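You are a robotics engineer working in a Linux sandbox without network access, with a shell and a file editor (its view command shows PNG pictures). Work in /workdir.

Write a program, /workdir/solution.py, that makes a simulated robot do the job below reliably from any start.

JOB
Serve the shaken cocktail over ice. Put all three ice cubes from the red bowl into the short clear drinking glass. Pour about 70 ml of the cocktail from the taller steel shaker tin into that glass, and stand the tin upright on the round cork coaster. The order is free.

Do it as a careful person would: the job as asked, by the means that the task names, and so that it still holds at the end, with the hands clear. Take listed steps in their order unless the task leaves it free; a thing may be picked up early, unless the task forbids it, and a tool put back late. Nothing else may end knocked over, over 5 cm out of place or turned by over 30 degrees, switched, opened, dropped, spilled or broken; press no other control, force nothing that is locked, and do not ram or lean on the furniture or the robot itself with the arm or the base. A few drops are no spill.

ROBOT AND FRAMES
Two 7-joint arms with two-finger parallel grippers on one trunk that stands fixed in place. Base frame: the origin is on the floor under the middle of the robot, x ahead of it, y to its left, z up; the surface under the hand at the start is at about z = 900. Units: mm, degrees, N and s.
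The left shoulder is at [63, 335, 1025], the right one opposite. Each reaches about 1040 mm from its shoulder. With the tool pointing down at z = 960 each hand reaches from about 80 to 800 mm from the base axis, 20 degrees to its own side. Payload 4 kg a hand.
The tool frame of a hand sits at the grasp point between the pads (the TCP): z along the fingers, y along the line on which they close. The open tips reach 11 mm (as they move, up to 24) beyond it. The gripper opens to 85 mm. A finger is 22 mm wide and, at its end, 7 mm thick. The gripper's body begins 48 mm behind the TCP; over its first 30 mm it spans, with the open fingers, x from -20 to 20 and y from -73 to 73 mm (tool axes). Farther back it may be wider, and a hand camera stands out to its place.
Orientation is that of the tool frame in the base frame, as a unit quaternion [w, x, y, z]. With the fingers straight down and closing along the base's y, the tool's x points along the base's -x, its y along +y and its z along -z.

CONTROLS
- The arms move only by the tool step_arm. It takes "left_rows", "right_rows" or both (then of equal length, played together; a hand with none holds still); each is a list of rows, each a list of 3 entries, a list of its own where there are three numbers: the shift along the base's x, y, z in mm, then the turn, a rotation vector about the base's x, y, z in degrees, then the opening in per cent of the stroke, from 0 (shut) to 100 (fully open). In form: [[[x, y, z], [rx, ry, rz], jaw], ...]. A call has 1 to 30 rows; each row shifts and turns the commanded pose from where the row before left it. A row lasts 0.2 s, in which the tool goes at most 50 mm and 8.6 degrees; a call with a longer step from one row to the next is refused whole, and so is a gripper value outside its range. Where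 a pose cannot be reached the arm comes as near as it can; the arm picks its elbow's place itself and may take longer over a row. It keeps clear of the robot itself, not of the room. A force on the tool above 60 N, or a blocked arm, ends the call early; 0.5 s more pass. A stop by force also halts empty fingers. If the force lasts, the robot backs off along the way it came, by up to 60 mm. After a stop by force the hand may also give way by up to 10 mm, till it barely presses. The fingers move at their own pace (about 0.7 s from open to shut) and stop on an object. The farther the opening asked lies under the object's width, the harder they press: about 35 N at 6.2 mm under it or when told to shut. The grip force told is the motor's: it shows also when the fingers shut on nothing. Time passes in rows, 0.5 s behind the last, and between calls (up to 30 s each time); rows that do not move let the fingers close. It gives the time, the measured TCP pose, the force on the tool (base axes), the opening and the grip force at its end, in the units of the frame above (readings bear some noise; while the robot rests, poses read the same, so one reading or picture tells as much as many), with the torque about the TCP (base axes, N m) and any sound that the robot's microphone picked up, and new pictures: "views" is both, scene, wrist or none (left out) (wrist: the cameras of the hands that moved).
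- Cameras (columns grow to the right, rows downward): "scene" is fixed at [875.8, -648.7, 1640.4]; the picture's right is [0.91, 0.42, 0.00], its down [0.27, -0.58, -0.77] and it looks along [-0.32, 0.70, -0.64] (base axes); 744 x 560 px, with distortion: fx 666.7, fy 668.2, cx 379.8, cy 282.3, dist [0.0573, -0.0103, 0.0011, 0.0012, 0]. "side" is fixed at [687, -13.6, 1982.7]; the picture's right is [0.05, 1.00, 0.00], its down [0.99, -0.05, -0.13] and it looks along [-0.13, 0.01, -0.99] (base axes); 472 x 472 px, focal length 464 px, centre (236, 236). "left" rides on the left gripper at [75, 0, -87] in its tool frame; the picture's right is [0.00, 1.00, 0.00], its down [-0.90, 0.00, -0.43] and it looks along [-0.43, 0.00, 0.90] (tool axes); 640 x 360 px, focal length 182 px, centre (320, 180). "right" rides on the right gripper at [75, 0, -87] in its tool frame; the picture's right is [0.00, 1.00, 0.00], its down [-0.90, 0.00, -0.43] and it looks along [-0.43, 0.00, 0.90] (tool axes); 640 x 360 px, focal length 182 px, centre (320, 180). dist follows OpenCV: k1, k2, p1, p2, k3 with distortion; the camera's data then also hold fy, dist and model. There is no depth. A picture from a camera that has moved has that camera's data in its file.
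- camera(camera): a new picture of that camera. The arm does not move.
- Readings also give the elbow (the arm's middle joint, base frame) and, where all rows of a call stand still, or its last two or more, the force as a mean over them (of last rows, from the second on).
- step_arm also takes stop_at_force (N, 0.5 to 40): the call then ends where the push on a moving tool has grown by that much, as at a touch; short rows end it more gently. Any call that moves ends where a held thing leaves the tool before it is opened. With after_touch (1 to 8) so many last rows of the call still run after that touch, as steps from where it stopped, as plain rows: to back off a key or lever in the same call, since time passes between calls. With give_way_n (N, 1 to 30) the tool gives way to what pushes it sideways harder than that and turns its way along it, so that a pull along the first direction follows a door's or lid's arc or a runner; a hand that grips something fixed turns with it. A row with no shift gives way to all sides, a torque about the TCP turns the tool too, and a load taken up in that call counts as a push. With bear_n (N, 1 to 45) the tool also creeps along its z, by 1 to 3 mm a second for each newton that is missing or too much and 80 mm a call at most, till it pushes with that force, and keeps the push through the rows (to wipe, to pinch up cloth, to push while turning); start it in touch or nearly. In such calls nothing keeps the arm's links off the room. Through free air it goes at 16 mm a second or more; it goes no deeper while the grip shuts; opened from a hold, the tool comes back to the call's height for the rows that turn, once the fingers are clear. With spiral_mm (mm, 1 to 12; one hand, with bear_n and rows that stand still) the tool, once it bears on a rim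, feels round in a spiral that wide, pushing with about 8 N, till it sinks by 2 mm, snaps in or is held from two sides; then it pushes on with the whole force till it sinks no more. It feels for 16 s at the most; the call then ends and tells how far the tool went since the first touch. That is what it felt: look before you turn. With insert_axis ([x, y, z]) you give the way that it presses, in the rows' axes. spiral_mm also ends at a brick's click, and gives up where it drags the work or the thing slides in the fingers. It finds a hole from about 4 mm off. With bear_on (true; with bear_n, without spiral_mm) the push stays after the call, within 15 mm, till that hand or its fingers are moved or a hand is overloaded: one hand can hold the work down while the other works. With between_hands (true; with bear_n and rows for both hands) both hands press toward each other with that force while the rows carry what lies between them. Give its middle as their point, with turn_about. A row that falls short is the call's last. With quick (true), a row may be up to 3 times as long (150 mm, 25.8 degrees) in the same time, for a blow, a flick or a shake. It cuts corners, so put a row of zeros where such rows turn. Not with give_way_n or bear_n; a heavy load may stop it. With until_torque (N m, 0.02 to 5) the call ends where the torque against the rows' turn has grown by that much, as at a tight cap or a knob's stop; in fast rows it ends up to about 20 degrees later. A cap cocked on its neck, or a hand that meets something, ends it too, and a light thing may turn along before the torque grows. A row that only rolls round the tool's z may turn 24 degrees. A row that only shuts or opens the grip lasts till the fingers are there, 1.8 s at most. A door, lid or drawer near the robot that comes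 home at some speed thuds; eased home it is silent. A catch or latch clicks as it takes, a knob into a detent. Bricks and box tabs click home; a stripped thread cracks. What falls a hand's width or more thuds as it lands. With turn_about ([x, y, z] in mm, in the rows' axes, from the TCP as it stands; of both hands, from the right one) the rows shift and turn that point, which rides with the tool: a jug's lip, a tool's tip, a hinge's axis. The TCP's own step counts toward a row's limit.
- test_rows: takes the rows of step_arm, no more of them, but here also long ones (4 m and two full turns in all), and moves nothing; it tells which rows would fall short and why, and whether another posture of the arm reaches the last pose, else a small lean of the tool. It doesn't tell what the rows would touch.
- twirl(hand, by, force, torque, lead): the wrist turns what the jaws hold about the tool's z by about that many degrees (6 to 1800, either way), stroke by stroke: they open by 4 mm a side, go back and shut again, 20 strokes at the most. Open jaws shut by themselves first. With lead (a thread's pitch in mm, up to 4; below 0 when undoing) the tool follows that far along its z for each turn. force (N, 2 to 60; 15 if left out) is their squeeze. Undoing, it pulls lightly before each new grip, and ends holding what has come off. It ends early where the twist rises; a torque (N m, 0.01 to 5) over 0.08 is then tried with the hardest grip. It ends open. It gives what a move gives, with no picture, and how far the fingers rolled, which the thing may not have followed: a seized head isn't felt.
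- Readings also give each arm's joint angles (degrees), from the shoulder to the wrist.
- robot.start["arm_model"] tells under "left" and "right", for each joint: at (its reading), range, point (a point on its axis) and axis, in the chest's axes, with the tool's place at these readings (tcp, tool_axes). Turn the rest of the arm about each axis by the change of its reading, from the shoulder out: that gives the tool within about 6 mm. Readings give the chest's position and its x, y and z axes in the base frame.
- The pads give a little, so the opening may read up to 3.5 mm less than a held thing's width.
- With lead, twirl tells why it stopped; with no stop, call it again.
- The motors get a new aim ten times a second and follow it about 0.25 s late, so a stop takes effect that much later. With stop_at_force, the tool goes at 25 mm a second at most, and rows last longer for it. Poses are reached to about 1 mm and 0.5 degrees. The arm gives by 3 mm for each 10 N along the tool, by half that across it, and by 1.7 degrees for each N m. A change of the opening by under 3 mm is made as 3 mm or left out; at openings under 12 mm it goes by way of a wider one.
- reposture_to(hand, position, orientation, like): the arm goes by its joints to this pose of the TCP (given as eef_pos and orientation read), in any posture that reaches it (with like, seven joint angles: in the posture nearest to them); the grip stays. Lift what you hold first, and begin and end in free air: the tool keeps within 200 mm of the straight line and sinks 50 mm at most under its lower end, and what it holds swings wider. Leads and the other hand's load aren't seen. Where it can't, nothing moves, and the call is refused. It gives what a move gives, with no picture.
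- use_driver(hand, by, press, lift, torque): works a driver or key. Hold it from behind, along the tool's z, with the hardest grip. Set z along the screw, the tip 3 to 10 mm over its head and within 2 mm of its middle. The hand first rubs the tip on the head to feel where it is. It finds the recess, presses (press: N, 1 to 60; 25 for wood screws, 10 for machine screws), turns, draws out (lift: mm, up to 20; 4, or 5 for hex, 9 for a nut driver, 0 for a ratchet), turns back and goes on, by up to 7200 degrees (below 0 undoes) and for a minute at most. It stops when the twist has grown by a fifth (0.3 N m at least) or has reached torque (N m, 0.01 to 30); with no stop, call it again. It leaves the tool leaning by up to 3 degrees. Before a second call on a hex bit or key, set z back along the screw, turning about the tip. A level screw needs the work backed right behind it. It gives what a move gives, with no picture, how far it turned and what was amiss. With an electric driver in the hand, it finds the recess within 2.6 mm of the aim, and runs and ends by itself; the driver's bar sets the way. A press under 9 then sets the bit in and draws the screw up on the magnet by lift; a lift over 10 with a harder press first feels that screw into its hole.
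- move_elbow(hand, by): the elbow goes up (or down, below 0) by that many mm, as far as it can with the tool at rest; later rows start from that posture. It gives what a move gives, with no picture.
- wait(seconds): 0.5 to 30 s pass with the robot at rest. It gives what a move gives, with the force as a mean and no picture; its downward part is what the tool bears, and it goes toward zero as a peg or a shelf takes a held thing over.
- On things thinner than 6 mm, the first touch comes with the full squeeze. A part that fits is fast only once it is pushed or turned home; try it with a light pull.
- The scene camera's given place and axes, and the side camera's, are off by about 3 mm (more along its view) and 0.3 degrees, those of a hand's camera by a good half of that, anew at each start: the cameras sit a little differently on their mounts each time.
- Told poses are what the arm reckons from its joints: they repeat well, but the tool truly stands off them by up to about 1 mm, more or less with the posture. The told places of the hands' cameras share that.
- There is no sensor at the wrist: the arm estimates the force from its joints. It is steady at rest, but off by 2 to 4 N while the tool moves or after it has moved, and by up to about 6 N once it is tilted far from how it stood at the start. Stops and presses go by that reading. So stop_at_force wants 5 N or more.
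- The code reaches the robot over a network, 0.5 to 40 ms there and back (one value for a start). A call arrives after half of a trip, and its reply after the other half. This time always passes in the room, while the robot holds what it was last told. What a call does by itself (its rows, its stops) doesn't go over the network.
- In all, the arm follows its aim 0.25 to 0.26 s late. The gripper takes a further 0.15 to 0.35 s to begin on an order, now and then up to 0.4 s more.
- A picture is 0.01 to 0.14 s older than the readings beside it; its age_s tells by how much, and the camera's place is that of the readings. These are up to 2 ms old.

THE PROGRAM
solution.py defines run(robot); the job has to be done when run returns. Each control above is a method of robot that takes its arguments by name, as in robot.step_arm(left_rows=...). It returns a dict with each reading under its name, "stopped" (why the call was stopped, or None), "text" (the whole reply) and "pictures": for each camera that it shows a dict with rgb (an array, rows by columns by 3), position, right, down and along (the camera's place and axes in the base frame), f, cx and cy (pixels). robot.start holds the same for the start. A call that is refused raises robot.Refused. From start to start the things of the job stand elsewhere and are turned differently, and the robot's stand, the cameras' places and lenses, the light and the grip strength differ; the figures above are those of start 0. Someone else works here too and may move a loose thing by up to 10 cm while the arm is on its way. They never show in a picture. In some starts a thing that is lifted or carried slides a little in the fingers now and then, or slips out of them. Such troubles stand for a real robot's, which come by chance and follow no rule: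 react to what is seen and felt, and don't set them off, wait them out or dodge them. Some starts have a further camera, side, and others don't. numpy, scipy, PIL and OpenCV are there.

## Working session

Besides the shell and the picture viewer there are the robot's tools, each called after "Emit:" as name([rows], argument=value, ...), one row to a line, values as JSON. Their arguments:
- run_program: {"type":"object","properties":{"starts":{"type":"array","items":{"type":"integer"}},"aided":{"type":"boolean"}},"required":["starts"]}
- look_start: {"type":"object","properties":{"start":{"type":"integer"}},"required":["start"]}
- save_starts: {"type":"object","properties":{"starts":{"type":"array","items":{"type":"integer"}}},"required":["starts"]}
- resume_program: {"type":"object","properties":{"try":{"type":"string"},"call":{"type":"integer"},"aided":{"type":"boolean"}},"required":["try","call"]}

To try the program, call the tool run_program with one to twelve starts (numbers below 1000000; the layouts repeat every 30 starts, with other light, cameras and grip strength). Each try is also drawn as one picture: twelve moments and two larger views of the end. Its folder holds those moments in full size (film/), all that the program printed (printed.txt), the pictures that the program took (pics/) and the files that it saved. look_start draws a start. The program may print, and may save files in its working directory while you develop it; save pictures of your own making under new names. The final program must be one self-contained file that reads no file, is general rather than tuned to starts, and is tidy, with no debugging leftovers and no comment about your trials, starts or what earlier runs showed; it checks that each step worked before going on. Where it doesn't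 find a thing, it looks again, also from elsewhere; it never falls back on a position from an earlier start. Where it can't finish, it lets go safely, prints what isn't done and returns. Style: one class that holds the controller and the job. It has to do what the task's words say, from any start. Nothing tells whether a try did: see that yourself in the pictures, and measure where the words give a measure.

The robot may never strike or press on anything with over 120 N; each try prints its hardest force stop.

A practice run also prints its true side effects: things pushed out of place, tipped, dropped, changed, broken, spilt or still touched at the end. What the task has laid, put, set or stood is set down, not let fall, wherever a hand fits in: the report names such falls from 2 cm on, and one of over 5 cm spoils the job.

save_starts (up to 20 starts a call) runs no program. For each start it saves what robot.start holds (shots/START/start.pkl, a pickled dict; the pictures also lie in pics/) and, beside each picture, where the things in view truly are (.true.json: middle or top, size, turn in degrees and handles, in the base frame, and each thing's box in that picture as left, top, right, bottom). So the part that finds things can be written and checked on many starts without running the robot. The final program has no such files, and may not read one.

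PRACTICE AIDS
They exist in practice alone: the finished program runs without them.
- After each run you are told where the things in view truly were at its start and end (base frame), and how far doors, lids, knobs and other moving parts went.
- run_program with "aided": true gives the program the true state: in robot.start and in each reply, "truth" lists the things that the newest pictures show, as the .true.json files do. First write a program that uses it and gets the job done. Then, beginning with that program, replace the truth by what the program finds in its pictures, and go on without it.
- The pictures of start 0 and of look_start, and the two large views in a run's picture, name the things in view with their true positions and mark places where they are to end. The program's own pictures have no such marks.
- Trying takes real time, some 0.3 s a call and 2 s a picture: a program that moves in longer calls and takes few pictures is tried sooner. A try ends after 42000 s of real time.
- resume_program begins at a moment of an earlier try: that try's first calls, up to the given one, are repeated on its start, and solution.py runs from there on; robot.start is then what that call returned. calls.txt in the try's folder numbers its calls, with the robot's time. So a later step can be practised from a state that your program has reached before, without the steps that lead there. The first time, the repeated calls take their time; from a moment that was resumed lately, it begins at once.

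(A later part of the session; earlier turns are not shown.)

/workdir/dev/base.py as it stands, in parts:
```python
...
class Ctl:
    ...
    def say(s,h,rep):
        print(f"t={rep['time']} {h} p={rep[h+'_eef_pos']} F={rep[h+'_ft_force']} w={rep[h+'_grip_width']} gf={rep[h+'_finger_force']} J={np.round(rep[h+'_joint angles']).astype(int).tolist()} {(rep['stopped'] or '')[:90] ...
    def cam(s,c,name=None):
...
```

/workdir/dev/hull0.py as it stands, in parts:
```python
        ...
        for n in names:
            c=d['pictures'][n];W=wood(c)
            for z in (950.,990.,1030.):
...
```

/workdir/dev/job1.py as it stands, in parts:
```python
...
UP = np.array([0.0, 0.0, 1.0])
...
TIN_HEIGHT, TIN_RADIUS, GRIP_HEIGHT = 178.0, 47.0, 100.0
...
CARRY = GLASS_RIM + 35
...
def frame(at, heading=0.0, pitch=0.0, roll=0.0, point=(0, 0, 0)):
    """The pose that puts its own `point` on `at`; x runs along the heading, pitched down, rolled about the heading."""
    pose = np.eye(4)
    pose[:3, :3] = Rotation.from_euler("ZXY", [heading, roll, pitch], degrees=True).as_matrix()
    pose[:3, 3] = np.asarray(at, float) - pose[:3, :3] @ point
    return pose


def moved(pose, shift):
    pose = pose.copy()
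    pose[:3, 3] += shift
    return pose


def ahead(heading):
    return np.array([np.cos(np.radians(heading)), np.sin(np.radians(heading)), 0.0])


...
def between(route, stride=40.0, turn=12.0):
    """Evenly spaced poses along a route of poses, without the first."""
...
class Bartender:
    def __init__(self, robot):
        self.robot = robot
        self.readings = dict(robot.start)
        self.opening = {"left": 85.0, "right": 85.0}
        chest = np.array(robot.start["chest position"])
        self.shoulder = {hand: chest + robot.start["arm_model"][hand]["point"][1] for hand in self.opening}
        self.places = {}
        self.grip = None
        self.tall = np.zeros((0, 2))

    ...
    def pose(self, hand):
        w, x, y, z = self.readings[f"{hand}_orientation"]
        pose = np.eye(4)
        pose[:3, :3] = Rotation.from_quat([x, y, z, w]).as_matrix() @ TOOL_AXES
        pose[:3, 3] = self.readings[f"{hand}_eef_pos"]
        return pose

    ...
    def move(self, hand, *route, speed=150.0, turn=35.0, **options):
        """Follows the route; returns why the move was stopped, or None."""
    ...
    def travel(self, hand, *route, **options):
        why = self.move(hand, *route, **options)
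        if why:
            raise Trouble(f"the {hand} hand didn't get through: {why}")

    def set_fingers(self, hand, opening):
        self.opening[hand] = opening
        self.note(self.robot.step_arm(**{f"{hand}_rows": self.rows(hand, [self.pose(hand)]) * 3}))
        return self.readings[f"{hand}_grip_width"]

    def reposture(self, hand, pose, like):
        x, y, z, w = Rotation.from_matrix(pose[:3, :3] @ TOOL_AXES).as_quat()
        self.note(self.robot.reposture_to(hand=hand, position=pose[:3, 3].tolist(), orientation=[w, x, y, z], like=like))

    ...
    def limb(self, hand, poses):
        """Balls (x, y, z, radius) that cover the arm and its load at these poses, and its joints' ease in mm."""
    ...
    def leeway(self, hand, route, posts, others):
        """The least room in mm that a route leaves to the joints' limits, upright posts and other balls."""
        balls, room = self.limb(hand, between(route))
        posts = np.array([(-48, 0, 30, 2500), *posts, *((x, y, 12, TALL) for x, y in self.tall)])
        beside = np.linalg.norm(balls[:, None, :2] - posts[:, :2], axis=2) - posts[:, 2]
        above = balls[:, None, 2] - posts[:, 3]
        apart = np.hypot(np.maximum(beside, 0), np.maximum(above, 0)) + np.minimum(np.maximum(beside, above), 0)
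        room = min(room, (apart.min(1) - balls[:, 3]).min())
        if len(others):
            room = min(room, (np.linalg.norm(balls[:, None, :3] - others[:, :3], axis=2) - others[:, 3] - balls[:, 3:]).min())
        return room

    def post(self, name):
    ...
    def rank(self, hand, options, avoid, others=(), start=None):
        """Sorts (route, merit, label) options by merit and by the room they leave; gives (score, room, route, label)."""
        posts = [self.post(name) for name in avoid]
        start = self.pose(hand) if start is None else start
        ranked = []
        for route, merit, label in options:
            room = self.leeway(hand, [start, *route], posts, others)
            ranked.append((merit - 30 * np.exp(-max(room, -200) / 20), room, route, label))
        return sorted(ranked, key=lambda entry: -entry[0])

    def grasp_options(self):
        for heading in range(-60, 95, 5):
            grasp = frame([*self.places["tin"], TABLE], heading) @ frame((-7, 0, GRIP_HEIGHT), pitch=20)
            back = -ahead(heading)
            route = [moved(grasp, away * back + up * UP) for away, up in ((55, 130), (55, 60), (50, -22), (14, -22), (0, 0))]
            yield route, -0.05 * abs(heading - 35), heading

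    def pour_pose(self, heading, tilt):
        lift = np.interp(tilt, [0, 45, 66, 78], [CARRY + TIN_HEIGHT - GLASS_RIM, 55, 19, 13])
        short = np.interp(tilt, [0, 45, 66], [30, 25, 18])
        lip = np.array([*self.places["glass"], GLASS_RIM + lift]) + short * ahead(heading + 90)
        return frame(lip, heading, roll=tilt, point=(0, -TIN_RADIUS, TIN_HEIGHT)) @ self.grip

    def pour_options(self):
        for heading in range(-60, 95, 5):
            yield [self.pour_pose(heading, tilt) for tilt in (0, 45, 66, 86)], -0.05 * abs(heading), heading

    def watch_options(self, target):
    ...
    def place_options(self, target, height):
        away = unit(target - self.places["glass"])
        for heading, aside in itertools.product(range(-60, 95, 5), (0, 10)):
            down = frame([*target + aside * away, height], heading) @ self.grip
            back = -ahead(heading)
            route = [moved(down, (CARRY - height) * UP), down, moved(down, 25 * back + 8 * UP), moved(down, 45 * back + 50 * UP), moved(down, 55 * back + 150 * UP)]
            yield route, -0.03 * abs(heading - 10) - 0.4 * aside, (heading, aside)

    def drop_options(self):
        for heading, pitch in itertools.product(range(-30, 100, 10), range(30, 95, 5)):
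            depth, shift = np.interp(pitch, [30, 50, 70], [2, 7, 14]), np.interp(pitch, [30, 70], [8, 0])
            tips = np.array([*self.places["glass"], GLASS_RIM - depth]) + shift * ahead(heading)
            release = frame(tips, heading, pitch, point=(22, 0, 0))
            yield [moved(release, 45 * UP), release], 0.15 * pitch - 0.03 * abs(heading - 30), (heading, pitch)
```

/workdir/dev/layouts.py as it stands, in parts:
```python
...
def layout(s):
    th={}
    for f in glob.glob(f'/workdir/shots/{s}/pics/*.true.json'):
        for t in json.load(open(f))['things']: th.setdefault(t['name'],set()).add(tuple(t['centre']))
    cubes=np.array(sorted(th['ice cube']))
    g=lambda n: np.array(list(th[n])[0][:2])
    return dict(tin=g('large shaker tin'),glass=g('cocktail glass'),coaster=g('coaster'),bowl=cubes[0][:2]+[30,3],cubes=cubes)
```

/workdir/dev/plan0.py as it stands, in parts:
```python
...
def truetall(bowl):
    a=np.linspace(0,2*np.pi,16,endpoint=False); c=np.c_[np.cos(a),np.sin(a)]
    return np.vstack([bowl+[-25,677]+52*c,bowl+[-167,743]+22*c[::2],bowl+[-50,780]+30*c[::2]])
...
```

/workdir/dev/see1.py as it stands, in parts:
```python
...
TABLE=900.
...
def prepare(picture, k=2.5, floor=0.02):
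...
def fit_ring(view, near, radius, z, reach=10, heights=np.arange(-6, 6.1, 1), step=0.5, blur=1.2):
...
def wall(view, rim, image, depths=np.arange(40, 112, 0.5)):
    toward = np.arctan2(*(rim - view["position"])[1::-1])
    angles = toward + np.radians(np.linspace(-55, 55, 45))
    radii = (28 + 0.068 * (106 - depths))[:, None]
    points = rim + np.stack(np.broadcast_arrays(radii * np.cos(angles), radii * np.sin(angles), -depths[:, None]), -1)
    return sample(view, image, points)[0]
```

View /workdir/view/a.png

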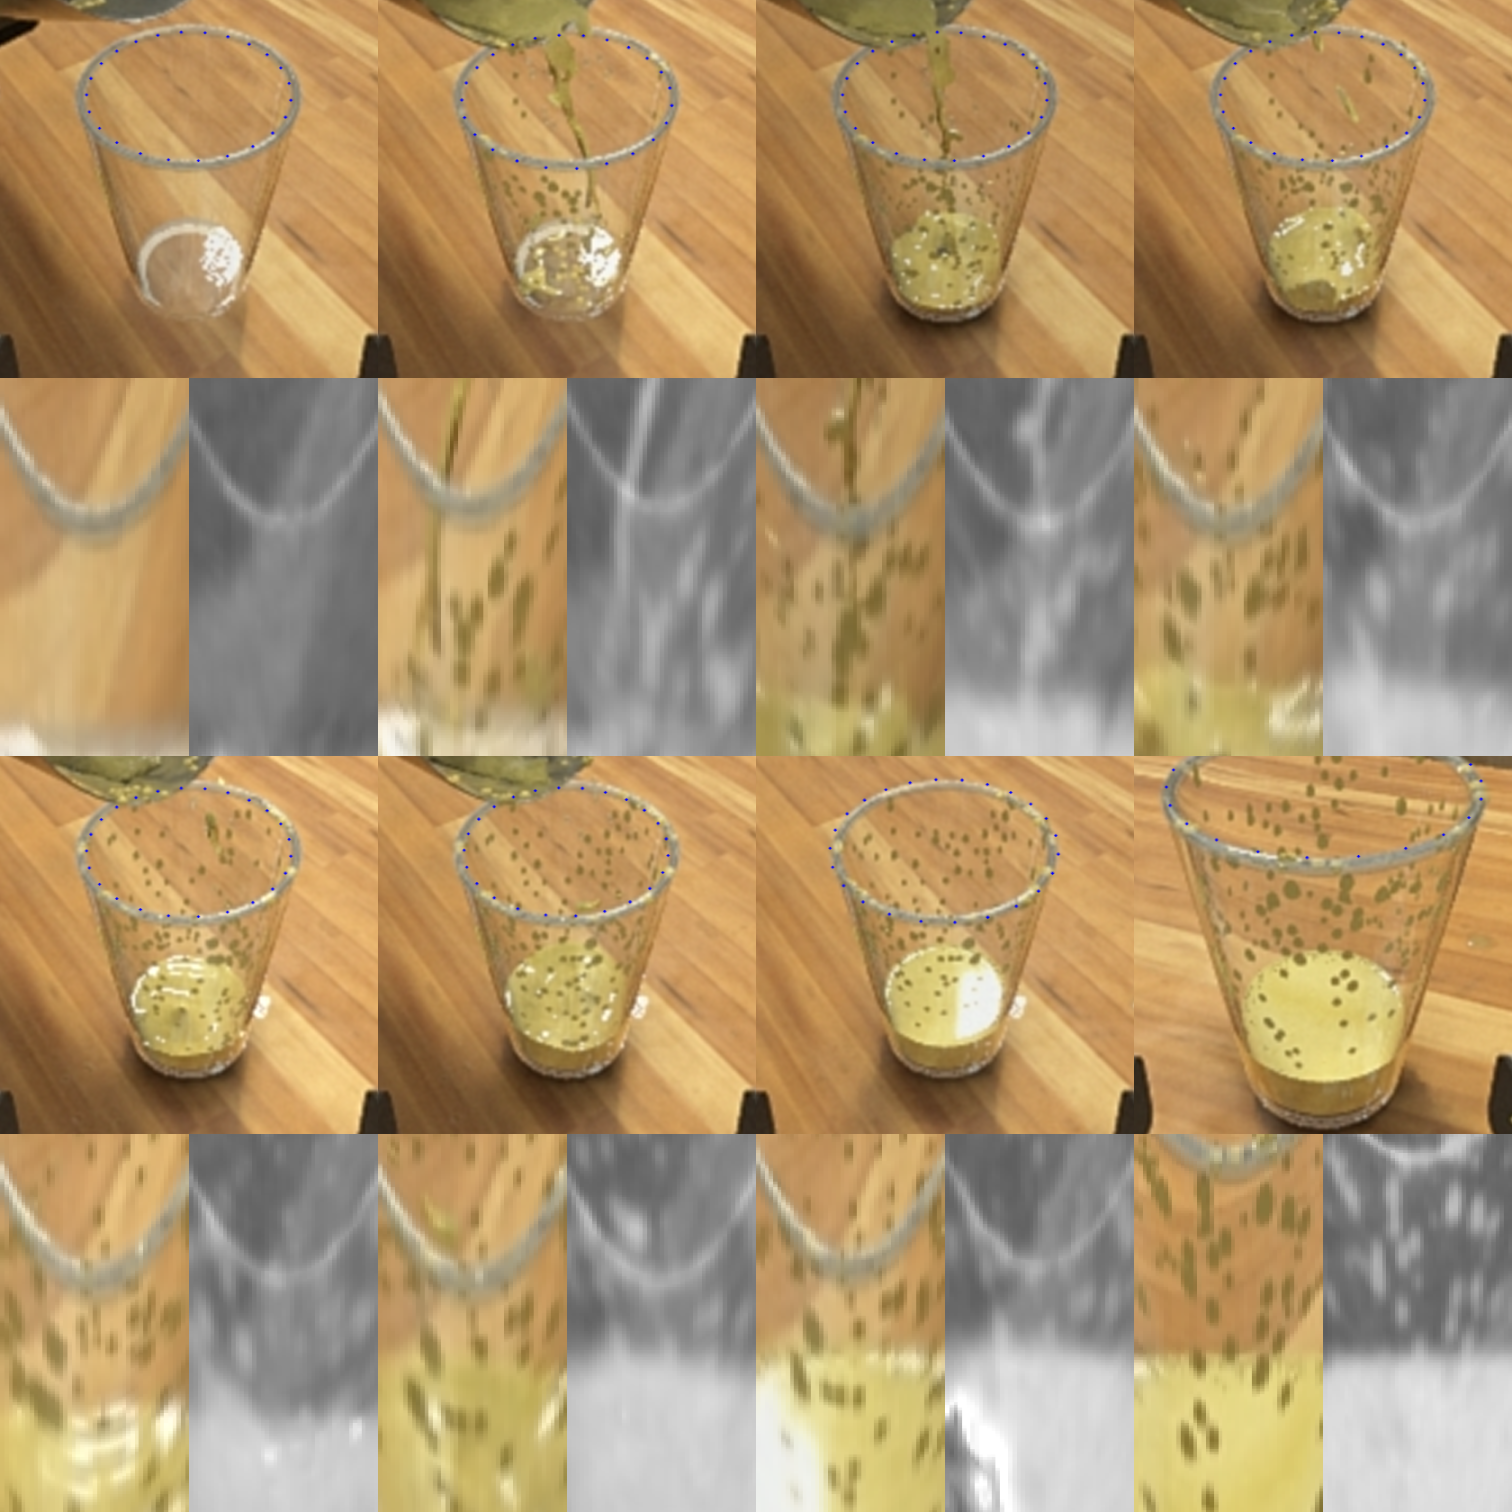

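```bash
cd /workdir && python3 - <<'E'
s=open('dev/job1.py').read()
s=s.replace('''        room = min(room, (apart.min(1) - balls[:, 3]).min())
        if len(others):
            room = min(room, (np.linalg.norm(balls[:, None, :3] - others[:, :3], axis=2) - others[:, 3] - balls[:, 3:]).min())
        return room
''','''        apart = (apart - balls[:, 3:]).min(0)
        rooms = [room + 20, *apart[:count], apart[count:].min(initial=500)]
        if len(others):
            rooms.append((np.linalg.norm(balls[:, None, :3] - others[:, :3], axis=2) - others[:, 3] - balls[:, 3:]).min())
        return np.array(rooms)
''').replace('''        posts = np.array([(-48''','''        count = len(posts) + 1
        posts = np.array([(-48''').replace("ranked.append((merit - 30 * np.exp(-max(room, -200) / 20), room, route, label))",
"ranked.append((merit - 30 * np.exp(-np.maximum(room, -200) / 15).sum(), room.min(), route, label))")
open('dev/job1.py','w').write(s)
E
cat > dev/aided1.py <<'E'
import pickle
from job1 import *
import see1
from plan0 import truetall
NAMES={'tin':'large shaker tin','glass':'cocktail glass','coaster':'coaster'}
def volume(depth):
    h=np.maximum(106-depth,0); r=28+0.068*h
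    return np.pi*h*(28*28+28*r+r*r)/3/1000
class Aided(Bartender):
    n=0
    def log(self,*a): print(f"[{self.readings['time']:.0f}]",*a)
    def look(self,tag,*cams):
        pics={};truth=[]
        for c in cams:
            if c not in self.robot.start['pictures']: continue
            r=self.robot.camera(camera=c); pics.update(r['pictures']); truth+=r.get('truth',[])
        self.take(truth,tag)
        self.n+=1
        pickle.dump(dict(tag=tag,pictures=pics,truth=truth,places=dict(self.places),cubes=self.cubes,readings={k:v for k,v in self.readings.items() if k not in('pictures','arm_model','truth')}),open(f'{self.n:03d}_{tag}.pkl','wb'))
        return pics
    def take(self,truth,tag):
        for k,n in NAMES.items():
            for t in truth:
                if t['name']==n:
                    p=np.array(t['centre'][:2])
                    if k=='tin' and self.grip is not None:
                        rel=np.linalg.inv(self.pose('left')@np.linalg.inv(self.grip))@[*t['centre'],1]
                        if np.linalg.norm(rel[:3]-self.rel)>2: self.log(tag,'tin in hand',rel[:3].round(1),t['tilt'],self.readings['left_grip_width']); self.rel=rel[:3]
                        break
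                    if k in self.places and np.linalg.norm(p-self.places[k])>2.5: self.log(tag,'MOVED',k,self.places[k],p)
                    self.places[k]=p; break
        cubes=list({tuple(t['centre']):t for t in truth if t['name']=='ice cube'}.values())
        if cubes: self.cubes=cubes
    def note(self,reply):
        if reply.get('stopped'): self.log('STOP',reply['stopped'][:150])
        for k in reply:
            if 'sound' in k and reply[k]: self.log(k,reply[k])
        return super().note(reply)
    def J(self,h): return np.round(self.readings[h+'_joint angles']).astype(int).tolist()
    def best(self,name,*a,**k):
        e=self.rank(*a,**k)[0]; self.log(name,e[3],round(e[1])); return e
    def level(self,view,ref,rim):
        depths=np.arange(50,110,0.5)
        hue=lambda v:(lambda T:T[...,2]/np.maximum(T[...,1],0.5))(see1.wall(v,rim,v['tones'],depths))
        prof=np.median(hue(view)-hue(ref),1)
        step=np.array([prof[i:i+8].mean()-prof[i-8:i].mean() for i in range(8,len(prof)-7)]); i=step.argmax()
        return (volume(depths[8+i]-0.25) if step[i]>0.07 and prof[i+8:i+16].mean()>0.12 else 0),step[i]
    def run(self):
        self.rel=np.array([0,0,89.]); self.take(self.robot.start['truth'],'start')
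        self.places['bowl']=np.array(min(t['centre'] for t in self.cubes)[:2])+[30,3]; self.tall=truetall(self.places['bowl'])
        self.reposture('right',frame((450,-200,1220),25,45),[15,-15,0,105,-10,50,15])
        self.reposture('left',frame((430,120,1230),25,20),[70,10,0,100,-110,-90,65])
        self.look('survey','scene','side','left','right'); self.log(self.J('left'),self.J('right'))
        while True:
            was=self.places['tin']
            _,_,route,hd=self.best('grasp','left',self.grasp_options(),['glass','bowl'])
            self.travel('left',route[0]); self.look('tin0','left')
            self.travel('left',route[1]); self.look('tin1','left','scene')
            if np.linalg.norm(was-self.places['tin'])>2: self.travel('left',route[0]); continue
            self.travel('left',route[2]); self.look('tin2','left','right')
            if np.linalg.norm(was-self.places['tin'])>2: self.travel('left',route[0]); continue
            break
        self.travel('left',*route[3:],speed=60); self.look('tin3','left','side')
        w=self.set_fingers('left',0); self.log('width',w,self.J('left'),self.readings['left_ft_force'])
        self.grip=frame((-7,0,GRIP_HEIGHT),pitch=20)
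        self.travel('left',moved(route[-1],(CARRY-TABLE)*UP),speed=100); self.look('lifted','left','scene','right')
        self.log('width',self.readings['left_grip_width'],self.readings['left_ft_force'])
        while True:
            was=self.places['glass']; best=None
            for p in self.rank('left',self.pour_options(),['bowl'])[:6]:
                o=self.limb('left',between([self.pose('left'),*p[2]],80,25))[0]
                w=self.rank('right',self.watch_options(was),['bowl','glass'],o)[0]
                if best is None or p[0]+w[0]>best[0]: best=(p[0]+w[0],p,w)
            _,p,w=best; hd=p[3]; self.log('pour',hd,round(p[1]),w[3],round(w[1]))
            self.travel('right',w[2][0]); self.look('glass0','right')
            if np.linalg.norm(was-self.places['glass'])>3: continue
            self.travel('right',w[2][1]); self.look('glass1','right')
            if np.linalg.norm(was-self.places['glass'])>3: self.travel('right',w[2][0]); continue
            self.travel('left',p[2][0],speed=120,turn=25); self.travel('left',p[2][1],speed=80,turn=20); self.look('glass2','right')
            if np.linalg.norm(was-self.places['glass'])>3: self.travel('left',p[2][0]); self.travel('right',w[2][0]); continue
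            break
        self.travel('left',self.pour_pose(hd,62),speed=40,turn=10)
        ref=see1.prepare(self.look('glass3','right','scene')['right']); self.log(self.J('left'),self.J('right'))
        rim=see1.fit_ring(ref,self.places['glass'],36.5,1013.5,heights=[0],blur=2)[1]
        tilt=68; out=[]
        while tilt<88:
            self.travel('left',self.pour_pose(hd,tilt),speed=30,turn=4); self.note(self.robot.wait(seconds=2.0))
            ml,c=self.level(see1.prepare(self.look('level','right')['right']),ref,rim); out.append((round(tilt,1),round(ml),round(float(c),2)))
            if ml>66: break
            tilt+=np.clip((70-ml)/22,0.4,2.0)
        self.log(out,self.J('left'),self.readings['left_grip_width'])
        self.travel('left',self.pour_pose(hd,66),speed=40,turn=15); self.travel('left',p[2][1],p[2][0],speed=100,turn=25)
        self.log('final',self.level(see1.prepare(self.look('poured','right','scene','side')['right']),ref,rim))
        self.travel('right',w[2][0]); self.look('poured0','right')
        while True:
            was=self.places['coaster']
            pl=self.best('place','left',self.place_options(was,906),['glass','bowl'])
            o=self.limb('left',between([self.pose('left'),*pl[2]],80,25))[0]
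            opts=[([frame(np.array([*was,z])-b*ahead(h),h,pt)],-0.05*b,(h,pt,b,z)) for h in range(0,125,15) for pt in (25,35) for b in (170,240,310) for z in (1130,1180)]
            self.travel('right',*self.best('watch','right',opts,['bowl','glass'],o)[2]); self.look('coaster0','right')
            self.travel('left',pl[2][0],speed=120,turn=25); self.look('coaster1','right','scene','side')
            if np.linalg.norm(was-self.places['coaster'])>3: continue
            self.travel('left',moved(pl[2][1],30*UP),speed=80); self.look('coaster2','right')
            if np.linalg.norm(was-self.places['coaster'])>3: self.travel('left',pl[2][0]); continue
            break
        self.travel('left',moved(pl[2][1],12*UP),speed=60)
        self.move('left',moved(pl[2][1],-10*UP),speed=10,stop_at_force=6)
        self.log('down',(self.pose('left')-pl[2][1])[:3,3].round(1),self.readings['left_ft_force'],self.J('left'))
        dz=(self.pose('left')-pl[2][1])[2,3]
        self.set_fingers('left',85); self.grip=None; self.places['tin']=was
        self.travel('left',*[moved(q,dz*UP) for q in pl[2][2:]],speed=60); self.look('placed','left','right','scene')
        self.travel('left',moved(self.pose('left'),(0,0,1230-self.pose('left')[2,3])),frame((400,200,1260),20,20))
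        self.log(self.J('left'),self.J('right'))
        for k in range(5):
            b=self.places['bowl']
            self.opening['right']=85
            self.travel('right',frame([*(b-[75,0]),1160],0,90) if k==0 else frame([*(b-[75,0]),1090],0,90),frame([*(b-[75,0]),1030],0,90)); self.look('bowl0','right')
            left=[t for t in self.cubes if np.linalg.norm(t['centre'][:2]-b)<90]
            if not left: break
            self.travel('right',frame([*(b-[0,0]),1030],0,90)); self.look('bowl1','right')
            cu=max(left,key=lambda t:t['centre'][0]); h=(cu['yaw']-90+45)%90-45
            self.opening['right']=46
            self.travel('right',frame([*cu['centre'][:2],1030],h,90),frame([*cu['centre'][:2],965],h,90)); self.look('bowl2','right')
            self.travel('right',frame([*cu['centre'][:2],935],h,90),speed=80); self.move('right',frame([*cu['centre'][:2],924.5],h,90),speed=20)
            self.opening['right']=25; self.note(self.robot.step_arm(right_rows=[[[0,0,0],[0,0,0],25/0.85]]*3))
            self.log('cube',cu['centre'],cu['yaw'],self.pose('right')[:3,3],self.readings['right_grip_width'],self.readings['right_finger_force'])
            if self.move('right',frame([*cu['centre'][:2],1090],h,90),speed=100): self.look('slip','right','scene'); continue
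            self.look('held','right'); lost=False
            while True:
                was=self.places['glass']
                d=self.best('drop','right',self.drop_options(),['tin'],self.limb('left',self.pose('left')[None])[0])
                if self.move('right',moved(d[2][0],-70*ahead(d[3][0])+20*UP)): lost=True; break
                self.look('drop0','right')
                if self.move('right',d[2][0]): lost=True; break
                self.look('drop1','right')
                if np.linalg.norm(was-self.places['glass'])<3: break
            if lost or self.move('right',d[2][1],speed=50): self.look('slip','right','scene','side'); self.move('right',moved(self.pose('right'),60*UP)); continue
            self.log(self.J('right'),self.readings['right_grip_width'])
            self.set_fingers('right',38); self.travel('right',d[2][0],speed=80); self.look('dropped','right')
        self.travel('right',frame((450,-200,1220),25,45))
        self.look('end','scene'); self.log([t['centre'] for t in self.cubes],self.places)
E
cat > solution.py <<'E'
import sys; sys.path.insert(0,'/workdir/dev')
from aided1 import *
def run(robot):
    a=Aided(robot)
    try: a.run()
    except Trouble as e: print('TROUBLE',e,a.pose('left')[:3,3],a.J('left'),a.pose('right')[:3,3],a.J('right'))
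E
```

```text
(no output)
```

Emit:
run_program(starts=[27], aided=true)

```text
start 27: the program ran to its end; ended at 174 s after 143 calls; force stops 0; side effects: none; picture: runs/010_start27/film.png
truly, at the start (base frame, mm): ice cube middle [529.0, -250.0, 916.0], turned 90.0 degrees; cocktail glass middle [614.0, 159.0, 958.0], turned -149.0 degrees; ice cube middle [558.0, -247.0, 916.0], turned 90.0 degrees; ice cube middle [498.0, -250.0, 917.0], turned 90.0 degrees; large shaker tin middle [461.0, 131.0, 989.0], turned 1.0 degrees; coaster middle [752.0, 203.0, 903.0], turned -58.0 degrees; cocktail strainer middle [407.0, -116.0, 908.0], turned 116.0 degrees; rosemary sprig middle [353.0, 264.0, 904.0], turned -30.0 degrees; rosemary sprig middle [408.0, 249.0, 909.0], turned -11.0 degrees; rosemary sprig middle [364.0, 309.0, 922.0], turned 166.0 degrees; rosemary sprig middle [408.0, 307.0, 922.0], turned -100.0 degrees; rosemary sprig middle [386.0, 308.0, 913.0], turned 175.0 degrees; red ice bowl middle [528.0, -247.0, 948.0], turned 90.0 degrees; rosemary sprig middle [348.0, 314.0, 904.0], turned -53.0 degrees; rosemary sprig middle [390.0, 303.0, 904.0], turned -54.0 degrees; rosemary sprig middle [382.0, 332.0, 911.0], turned 174.0 degrees
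truly, at the end (base frame, mm): ice cube middle [625.0, 157.0, 929.0], turned 68.0 degrees; cocktail glass middle [613.0, 159.0, 958.0], turned -150.0 degrees; ice cube middle [602.0, 164.0, 929.0], turned 68.0 degrees; ice cube middle [608.0, 148.0, 953.0], turned 120.0 degrees; large shaker tin middle [753.0, 202.0, 995.0], turned 16.0 degrees; coaster middle [752.0, 203.0, 903.0], turned -58.0 degrees; red ice bowl middle [528.0, -240.0, 948.0], turned 89.0 degrees; cocktail strainer middle [407.0, -116.0, 908.0], turned 116.0 degrees; whiskey bottle middle [503.0, 430.0, 1058.0], turned 68.0 degrees; rosemary sprig middle [408.0, 307.0, 922.0], turned -100.0 degrees; rosemary sprig middle [408.0, 249.0, 909.0], turned -11.0 degrees; rosemary sprig middle [364.0, 309.0, 922.0], turned 166.0 degrees; stripped rosemary stalk middle [615.0, -185.0, 901.0], turned -115.0 degrees; rosemary sprig middle [353.0, 264.0, 904.0], turned -30.0 degrees; rosemary sprig middle [386.0, 308.0, 913.0], turned 175.0 degrees; glass citrus juicer middle [603.0, -60.0, 941.0], turned 174.0 degrees
[18] [71, 7, -1, 102, -111, -90, 69] [15, -16, 3, 104, -12, 48, 18]
[18] grasp 35 99
[26] width 80.9 [67, 34, 0, 114, -111, -79, 32] [1.9, -0.2, 0.5]
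[28] width 80.9 [-0.1, -0.3, -4.1]
[28] pour -5 54 (90, 25, 125, 1022) 71
[43] [43, 29, 23, 136, -38, -61, 65] [16, 45, 14, 79, -81, 77, 120]
[76] [(68, 0, 0.01), (np.float64(70.0), 0, 0.01), (np.float64(72.0), 0, 0.0), (np.float64(74.0), 0, 0.01), (np.float64(76.0), 0, 0.05), (np.float64(78.0), 16, 0.19), (np.float64(80.0), 51, 0.09), (np.float64(80.9), 62, 0.17), (np.float64(81.3), 69, 0.16)] [50, 33, 28, 135, -43, -66, 80] 80.9
[82] final (np.float64(68.86325376678239), np.float32(0.17421645))
[83] place (50, 0) 5
[83] watch (90, 25, 310, 1130) -35
[92] STOP stopped in row 10 (left hand): the force on the tool changed by as much as was asked; the commanded pose now lies on the row's line, as far along as t
[94] down [ 0.6 -0.3  0.4] [-0.2, -1.3, -0.1] [44, 55, 18, 66, -118, -68, 66]
[103] [72, -9, -2, 113, -110, -88, 76] [-4, 66, 14, 12, -80, 101, 81]
[114] cube [558.0, -247.0, 916.0] 90.0 [ 557.9 -246.3  927.2] 32.0 21.5
[117] drop (40, 65) 60
[123] [54, 44, 31, 53, -26, 62, 11] 32.0
[135] cube [527.0, -249.0, 916.0] 89.0 [ 528.4 -248.5  927.4] 31.6 21.9
[138] drop (40, 65) 60
[144] [55, 45, 31, 53, -26, 62, 11] 31.6
[157] cube [498.0, -241.0, 917.0] 89.0 [ 497.8 -241.2  927.3] 31.6 22.4
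[159] drop (40, 65) 60
[165] [55, 44, 31, 54, -26, 62, 11] 31.6
[174] [[625.0, 157.0, 929.0], [602.0, 164.0, 929.0], [608.0, 148.0, 953.0]] {'tin': array([753., 202.]), 'glass': array([613., 159.]), 'coaster': array([752., 203.]), 'bowl': array([ 528., -247.])}
```

```bash
cd /workdir && ls runs/010_start27 | head -80
```

```text
001_survey.pkl
002_tin0.pkl
003_tin1.pkl
004_tin2.pkl
005_tin3.pkl
006_lifted.pkl
007_glass0.pkl
008_glass1.pkl
009_glass2.pkl
010_glass3.pkl
011_level.pkl
012_level.pkl
013_level.pkl
014_level.pkl
015_level.pkl
016_level.pkl
017_level.pkl
018_level.pkl
019_level.pkl
020_poured.pkl
021_poured0.pkl
022_coaster0.pkl
023_coaster1.pkl
024_coaster2.pkl
025_placed.pkl
026_bowl0.pkl
027_bowl1.pkl
028_bowl2.pkl
029_held.pkl
030_drop0.pkl
031_drop1.pkl
032_dropped.pkl
033_bowl0.pkl
034_bowl1.pkl
035_bowl2.pkl
036_held.pkl
037_drop0.pkl
038_drop1.pkl
039_dropped.pkl
040_bowl0.pkl
041_bowl1.pkl
042_bowl2.pkl
043_held.pkl
044_drop0.pkl
045_drop1.pkl
046_dropped.pkl
047_bowl0.pkl
048_end.pkl
calls.txt
film
film.png
pics
printed.txt
solution.py
```

View /workdir/runs/010_start27/film.png

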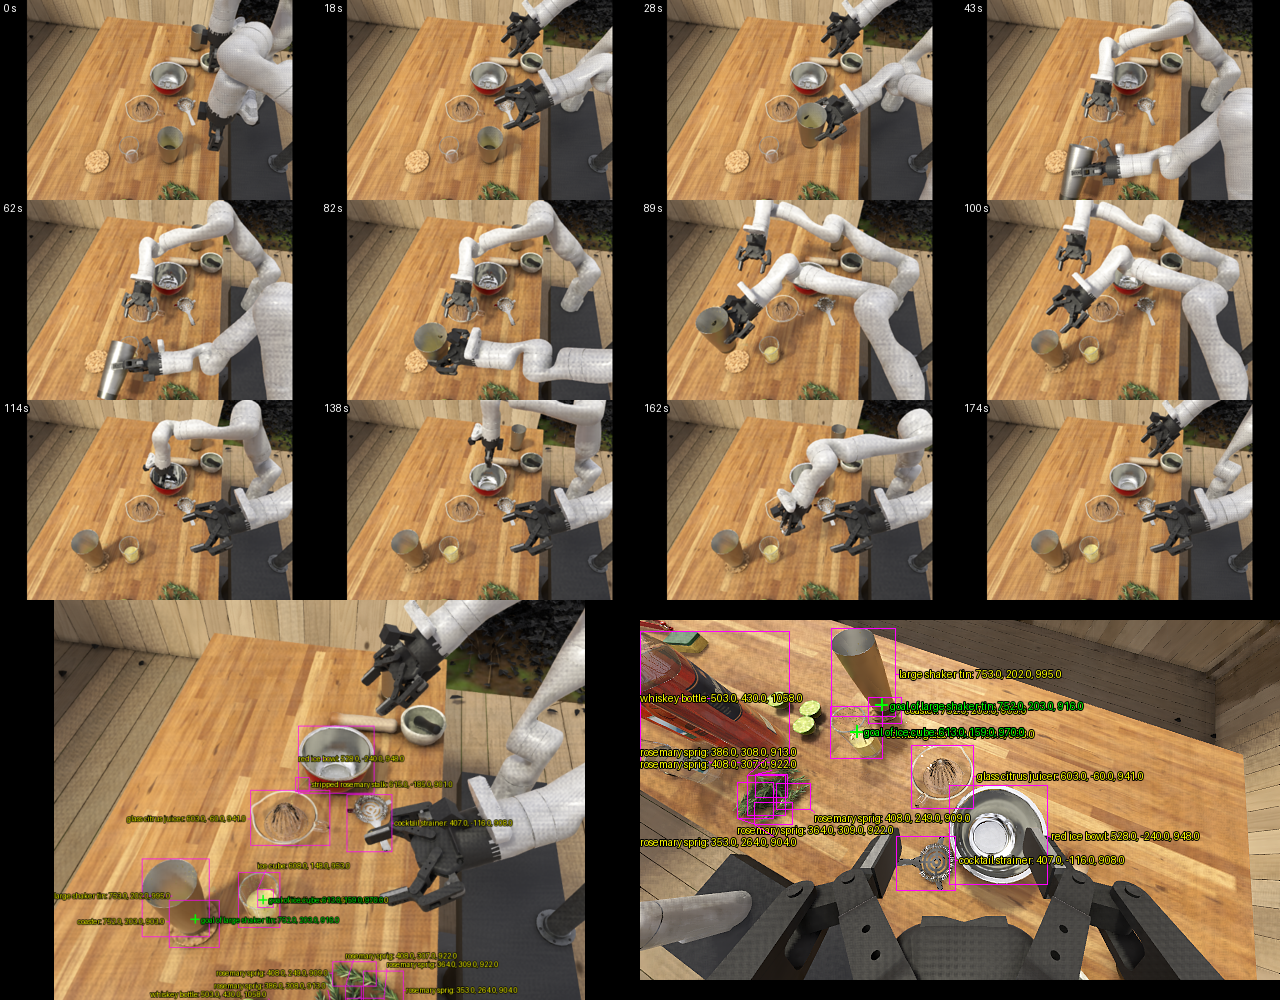

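```bash
cd /workdir && python3 - <<'E'
s=open('dev/aided1.py').read()
s=s.replace('''def log(self,*a): print(f"[{self.readings['time']:.0f}]",*a)''','''def log(self,*a):
        with open('log.txt','a') as f: print(f"[{self.readings['time']:.0f}]",*a,file=f)''')
s=s.replace("for pt in (25,35) for b in (170,240,310) for z in (1130,1180)]","for pt in (25,40,55) for b in (150,230,310) for z in (1130,1200,1280) if np.degrees(np.arctan2(z+100-906,b+30))>pt-5]").replace("-0.05*b,(h,pt,b,z)","-0.04*np.hypot(b,z-800),(h,pt,b,z)")
s=s.replace("out.append((round(tilt,1),","out.append((round(float(tilt),1),")
open('dev/aided1.py','w').write(s)
E
```

```text
(no output)
```

Emit:
run_program(starts=[1,11,12,20,7,24], aided=true)

```text
start 1: the program ran to its end; ended at 142 s after 119 calls; force stops 0; side effects: ice is still touched; ice bowl is still touched; picture: runs/011_start1/film.png
truly, at the start (base frame, mm): ice cube middle [529.0, -250.0, 916.0], turned 90.0 degrees; cocktail glass middle [521.0, 137.0, 958.0], turned 114.0 degrees; ice cube middle [558.0, -247.0, 916.0], turned 90.0 degrees; ice cube middle [498.0, -250.0, 917.0], turned 90.0 degrees; large shaker tin middle [320.0, 109.0, 989.0], turned 140.0 degrees; coaster middle [779.0, 243.0, 903.0], turned -151.0 degrees; cocktail strainer middle [407.0, -116.0, 908.0], turned 116.0 degrees; rosemary sprig middle [408.0, 249.0, 909.0], turned -11.0 degrees; rosemary sprig middle [353.0, 264.0, 904.0], turned -30.0 degrees; red ice bowl middle [528.0, -247.0, 948.0], turned 90.0 degrees; rosemary sprig middle [364.0, 308.0, 922.0], turned 166.0 degrees; rosemary sprig middle [408.0, 307.0, 922.0], turned -100.0 degrees; rosemary sprig middle [387.0, 307.0, 913.0], turned 175.0 degrees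; rosemary sprig middle [390.0, 303.0, 904.0], turned -54.0 degrees; rosemary sprig middle [348.0, 314.0, 904.0], turned -53.0 degrees; rosemary sprig middle [434.0, 297.0, 904.0], turned -55.0 degrees
truly, at the end (base frame, mm): ice cube middle [506.0, -263.0, 917.0], turned -61.0 degrees; cocktail glass middle [533.0, 194.0, 958.0], turned 119.0 degrees; ice cube middle [540.0, -275.0, 916.0], turned -139.0 degrees; ice cube middle [514.0, -222.0, 919.0], turned 129.0 degrees; large shaker tin middle [774.0, 239.0, 995.0], turned 117.0 degrees; coaster middle [779.0, 243.0, 903.0], turned -151.0 degrees; red ice bowl middle [529.0, -248.0, 949.0], turned 91.0 degrees; stripped rosemary stalk middle [615.0, -185.0, 901.0], turned -115.0 degrees; cocktail strainer middle [407.0, -116.0, 908.0], turned 116.0 degrees; wooden muddler middle [480.0, -433.0, 921.0], turned -86.0 degrees; glass citrus juicer middle [603.0, -61.0, 941.0], turned 174.0 degrees; black pestle middle [307.0, -428.0, 946.0], turned 123.0 degrees; white mortar middle [316.0, -444.0, 925.0], turned 90.0 degrees; rosemary sprig middle [291.0, -443.0, 934.0], turned 117.0 degrees; whiskey bottle middle [504.0, 430.0, 1058.0], turned 68.0 degrees; rosemary sprig middle [408.0, 307.0, 922.0], turned -100.0 degrees
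TROUBLE the right hand didn't get through: it fell short [ 400.2  200.4 1259.5] [64, -9, -8, 113, -111, -87, 76] [ 529.6 -271.   945.6] [34, 31, 42, 91, -22, 66, 48]

start 11: the program ran to its end; ended at 95 s after 69 calls; force stops 0; side effects: large tin is still touched; picture: runs/011_start11/film.png
truly, at the start (base frame, mm): ice cube middle [579.0, -200.0, 916.0], turned 90.0 degrees; cocktail glass middle [678.0, 198.0, 958.0], turned -41.0 degrees; ice cube middle [608.0, -197.0, 916.0], turned 90.0 degrees; ice cube middle [548.0, -200.0, 917.0], turned 90.0 degrees; large shaker tin middle [429.0, 134.0, 989.0], turned 64.0 degrees; coaster middle [807.0, 250.0, 903.0], turned -2.0 degrees; rosemary sprig middle [403.0, 314.0, 904.0], turned -30.0 degrees; rosemary sprig middle [458.0, 299.0, 909.0], turned -11.0 degrees; rosemary sprig middle [414.0, 358.0, 922.0], turned 166.0 degrees; cocktail strainer middle [457.0, -66.0, 908.0], turned 116.0 degrees; rosemary sprig middle [458.0, 357.0, 922.0], turned -100.0 degrees; black pestle middle [357.0, -378.0, 946.0], turned 123.0 degrees; rosemary sprig middle [437.0, 357.0, 913.0], turned 175.0 degrees; rosemary sprig middle [398.0, 364.0, 904.0], turned -53.0 degrees; rosemary sprig middle [341.0, -393.0, 934.0], turned 117.0 degrees; rosemary sprig middle [440.0, 353.0, 904.0], turned -54.0 degrees
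truly, at the end (base frame, mm): ice cube middle [579.0, -200.0, 916.0], turned 90.0 degrees; cocktail glass middle [678.0, 198.0, 958.0], turned -41.0 degrees; ice cube middle [608.0, -197.0, 916.0], turned 90.0 degrees; ice cube middle [548.0, -200.0, 917.0], turned 90.0 degrees; large shaker tin middle [794.0, 257.0, 1138.0], turned 71.0 degrees; coaster middle [807.0, 250.0, 903.0], turned -2.0 degrees; glass citrus juicer middle [653.0, -11.0, 941.0], turned 174.0 degrees; lime half middle [695.0, 433.0, 913.0], turned 140.0 degrees; lime half middle [640.0, 408.0, 913.0], turned 90.0 degrees; whiskey bottle middle [554.0, 480.0, 1058.0], turned 68.0 degrees; stripped rosemary stalk middle [665.0, -135.0, 901.0], turned -115.0 degrees; red ice bowl middle [578.0, -197.0, 948.0], turned 90.0 degrees; lime half middle [680.0, 546.0, 913.0], turned -170.0 degrees; rosemary sprig middle [504.0, 371.0, 904.0], turned -62.0 degrees; cocktail strainer middle [457.0, -66.0, 908.0], turned 116.0 degrees; rosemary sprig middle [484.0, 347.0, 904.0], turned -55.0 degrees
TROUBLE the left hand didn't get through: it fell short [ 788.7  252.  1148.5] [36, 41, 17, 66, -116, -59, 84] [ 691.5   51.2 1200.1] [24, 29, 14, 74, -74, 49, 83]

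start 12: the program ran to its end; ended at 189 s after 143 calls; force stops 0; side effects: none; picture: runs/011_start12/film.png
truly, at the start (base frame, mm): ice cube middle [579.0, -200.0, 916.0], turned 90.0 degrees; cocktail glass middle [823.0, 266.0, 958.0], turned 57.0 degrees; ice cube middle [608.0, -197.0, 916.0], turned 90.0 degrees; ice cube middle [548.0, -200.0, 917.0], turned 90.0 degrees; large shaker tin middle [427.0, 199.0, 989.0], turned 163.0 degrees; coaster middle [616.0, 151.0, 903.0], turned -177.0 degrees; cocktail strainer middle [457.0, -66.0, 908.0], turned 116.0 degrees; rosemary sprig middle [403.0, 314.0, 904.0], turned -30.0 degrees; rosemary sprig middle [414.0, 359.0, 922.0], turned 166.0 degrees; rosemary sprig middle [458.0, 299.0, 909.0], turned -11.0 degrees; red ice bowl middle [578.0, -197.0, 948.0], turned 90.0 degrees; rosemary sprig middle [458.0, 357.0, 922.0], turned -100.0 degrees; rosemary sprig middle [398.0, 364.0, 904.0], turned -53.0 degrees; rosemary sprig middle [436.0, 358.0, 913.0], turned 175.0 degrees; rosemary sprig middle [440.0, 354.0, 904.0], turned -54.0 degrees; rosemary sprig middle [432.0, 382.0, 911.0], turned 174.0 degrees
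truly, at the end (base frame, mm): ice cube middle [819.0, 254.0, 925.0], turned 157.0 degrees; cocktail glass middle [823.0, 266.0, 958.0], turned 57.0 degrees; ice cube middle [828.0, 277.0, 930.0], turned 157.0 degrees; ice cube middle [818.0, 254.0, 953.0], turned 167.0 degrees; large shaker tin middle [617.0, 151.0, 995.0], turned 139.0 degrees; coaster middle [616.0, 151.0, 903.0], turned -177.0 degrees; red ice bowl middle [578.0, -193.0, 948.0], turned 89.0 degrees; cocktail strainer middle [457.0, -66.0, 908.0], turned 116.0 degrees; black pestle middle [357.0, -378.0, 946.0], turned 123.0 degrees; rosemary sprig middle [341.0, -393.0, 934.0], turned 117.0 degrees; wooden muddler middle [530.0, -383.0, 921.0], turned -86.0 degrees; white mortar middle [366.0, -394.0, 925.0], turned 90.0 degrees; rosemary sprig middle [458.0, 299.0, 909.0], turned -11.0 degrees; rosemary sprig middle [403.0, 314.0, 904.0], turned -30.0 degrees; rosemary sprig middle [414.0, 359.0, 922.0], turned 166.0 degrees; rosemary sprig middle [458.0, 357.0, 922.0], turned -100.0 degrees

start 20: the program ran to its end; ended at 196 s after 146 calls; force stops 0; side effects: large tin tipped; spilled 35 ml or g; something was spilt; picture: runs/011_start20/film.png
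truly, at the start (base frame, mm): ice cube middle [629.0, -300.0, 916.0], turned 90.0 degrees; cocktail glass middle [881.0, 110.0, 958.0], turned 162.0 degrees; ice cube middle [658.0, -297.0, 916.0], turned 90.0 degrees; ice cube middle [598.0, -300.0, 917.0], turned 90.0 degrees; large shaker tin middle [452.0, 85.0, 989.0], turned 42.0 degrees; coaster middle [740.0, 86.0, 903.0], turned 86.0 degrees; rosemary sprig middle [391.0, -493.0, 934.0], turned 117.0 degrees; black pestle middle [407.0, -478.0, 946.0], turned 123.0 degrees; white mortar middle [416.0, -494.0, 925.0], turned 90.0 degrees; small shaker tin middle [513.0, -632.0, 970.0], turned 90.0 degrees; rosemary sprig middle [453.0, 214.0, 904.0], turned -30.0 degrees; rosemary sprig middle [464.0, 258.0, 922.0], turned 166.0 degrees; rosemary sprig middle [508.0, 199.0, 909.0], turned -11.0 degrees; rosemary sprig middle [448.0, 264.0, 904.0], turned -53.0 degrees; rosemary sprig middle [487.0, 257.0, 913.0], turned 175.0 degrees; rosemary sprig middle [508.0, 257.0, 922.0], turned -100.0 degrees
truly, at the end (base frame, mm): ice cube middle [870.0, 103.0, 932.0], turned 130.0 degrees; cocktail glass middle [881.0, 110.0, 958.0], turned 162.0 degrees; ice cube middle [875.0, 118.0, 956.0], turned 148.0 degrees; large shaker tin middle [655.0, -3.0, 942.0], turned -38.0 degrees; coaster middle [740.0, 86.0, 903.0], turned 86.0 degrees; cocktail strainer middle [507.0, -166.0, 908.0], turned 116.0 degrees; red ice bowl middle [627.0, -297.0, 948.0], turned 89.0 degrees; twist-off cap middle [562.0, 478.0, 1124.0], turned 74.0 degrees; rosemary sprig middle [464.0, 258.0, 922.0], turned 166.0 degrees; rosemary sprig middle [508.0, 257.0, 922.0], turned -100.0 degrees; rosemary sprig middle [453.0,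 214.0, 904.0], turned -30.0 degrees; whiskey bottle middle [604.0, 380.0, 1058.0], turned 68.0 degrees; rosemary sprig middle [487.0, 257.0, 913.0], turned 175.0 degrees; rosemary sprig middle [448.0, 264.0, 904.0], turned -53.0 degrees; rosemary sprig middle [482.0, 282.0, 911.0], turned 174.0 degrees; rosemary sprig middle [508.0, 199.0, 909.0], turned -11.0 degrees

start 7: the program ran to its end; ended at 180 s after 140 calls; force stops 0; side effects: none; picture: runs/011_start7/film.png
truly, at the start (base frame, mm): ice cube middle [529.0, -250.0, 916.0], turned 90.0 degrees; cocktail glass middle [555.0, 248.0, 958.0], turned 128.0 degrees; ice cube middle [558.0, -247.0, 916.0], turned 90.0 degrees; ice cube middle [498.0, -250.0, 917.0], turned 90.0 degrees; large shaker tin middle [333.0, 100.0, 989.0], turned -168.0 degrees; coaster middle [714.0, 150.0, 903.0], turned -96.0 degrees; cocktail strainer middle [407.0, -116.0, 908.0], turned 116.0 degrees; rosemary sprig middle [408.0, 249.0, 909.0], turned -11.0 degrees; rosemary sprig middle [353.0, 264.0, 904.0], turned -30.0 degrees; red ice bowl middle [528.0, -247.0, 948.0], turned 90.0 degrees; rosemary sprig middle [364.0, 308.0, 922.0], turned 166.0 degrees; rosemary sprig middle [408.0, 307.0, 922.0], turned -100.0 degrees; rosemary sprig middle [387.0, 307.0, 913.0], turned 175.0 degrees; rosemary sprig middle [390.0, 303.0, 904.0], turned -54.0 degrees; rosemary sprig middle [348.0, 314.0, 904.0], turned -53.0 degrees; rosemary sprig middle [434.0, 297.0, 904.0], turned -55.0 degrees
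truly, at the end (base frame, mm): ice cube middle [553.0, 239.0, 948.0], turned 169.0 degrees; cocktail glass middle [555.0, 248.0, 958.0], turned 128.0 degrees; ice cube middle [552.0, 242.0, 924.0], turned 151.0 degrees; ice cube middle [549.0, 243.0, 973.0], turned 178.0 degrees; large shaker tin middle [714.0, 150.0, 995.0], turned 162.0 degrees; coaster middle [714.0, 150.0, 903.0], turned -96.0 degrees; red ice bowl middle [528.0, -248.0, 948.0], turned 91.0 degrees; cocktail strainer middle [407.0, -116.0, 908.0], turned 116.0 degrees; whiskey bottle middle [504.0, 430.0, 1058.0], turned 68.0 degrees; rosemary sprig middle [408.0, 307.0, 922.0], turned -100.0 degrees; rosemary sprig middle [408.0, 249.0, 909.0], turned -11.0 degrees; stripped rosemary stalk middle [615.0, -185.0, 901.0], turned -115.0 degrees; rosemary sprig middle [364.0, 308.0, 922.0], turned 166.0 degrees; twist-off cap middle [462.0, 528.0, 1124.0], turned 74.0 degrees; rosemary sprig middle [353.0, 264.0, 904.0], turned -30.0 degrees; glass citrus juicer middle [603.0, -61.0, 941.0], turned 174.0 degrees

start 24: the program ran to its end; ended at 174 s after 137 calls; force stops 0; side effects: none; picture: runs/011_start24/film.png
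truly, at the start (base frame, mm): ice cube middle [629.0, -300.0, 916.0], turned 90.0 degrees; cocktail glass middle [869.0, -112.0, 958.0], turned -77.0 degrees; ice cube middle [658.0, -297.0, 916.0], turned 90.0 degrees; ice cube middle [598.0, -300.0, 917.0], turned 90.0 degrees; large shaker tin middle [425.0, 98.0, 989.0], turned -23.0 degrees; coaster middle [837.0, 145.0, 903.0], turned -153.0 degrees; rosemary sprig middle [391.0, -493.0, 934.0], turned 117.0 degrees; black pestle middle [407.0, -478.0, 946.0], turned 123.0 degrees; rosemary sprig middle [453.0, 214.0, 904.0], turned -30.0 degrees; rosemary sprig middle [464.0, 259.0, 922.0], turned 166.0 degrees; small shaker tin middle [513.0, -632.0, 970.0], turned 90.0 degrees; white mortar middle [417.0, -494.0, 925.0], turned 90.0 degrees; rosemary sprig middle [508.0, 199.0, 909.0], turned -11.0 degrees; rosemary sprig middle [448.0, 264.0, 904.0], turned -53.0 degrees; rosemary sprig middle [508.0, 257.0, 922.0], turned -100.0 degrees; rosemary sprig middle [486.0, 258.0, 913.0], turned 175.0 degrees
truly, at the end (base frame, mm): cocktail glass middle [869.0, -112.0, 958.0], turned -77.0 degrees; ice cube middle [763.0, -315.0, 914.0], turned 17.0 degrees; ice cube middle [860.0, -119.0, 942.0], turned 128.0 degrees; large shaker tin middle [838.0, 144.0, 995.0], turned -51.0 degrees; coaster middle [837.0, 145.0, 903.0], turned -153.0 degrees; cocktail strainer middle [507.0, -165.0, 908.0], turned 116.0 degrees; red ice bowl middle [628.0, -298.0, 948.0], turned 91.0 degrees; rosemary sprig middle [464.0, 259.0, 922.0], turned 166.0 degrees; twist-off cap middle [562.0, 478.0, 1124.0], turned 74.0 degrees; rosemary sprig middle [508.0, 257.0, 922.0], turned -100.0 degrees; rosemary sprig middle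 [453.0, 214.0, 904.0], turned -30.0 degrees; whiskey bottle middle [603.0, 380.0, 1058.0], turned 68.0 degrees; rosemary sprig middle [486.0, 258.0, 913.0], turned 175.0 degrees; rosemary sprig middle [448.0, 264.0, 904.0], turned -53.0 degrees; rosemary sprig middle [482.0, 282.0, 911.0], turned 174.0 degrees; rosemary sprig middle [508.0, 199.0, 909.0], turned -11.0 degrees
```

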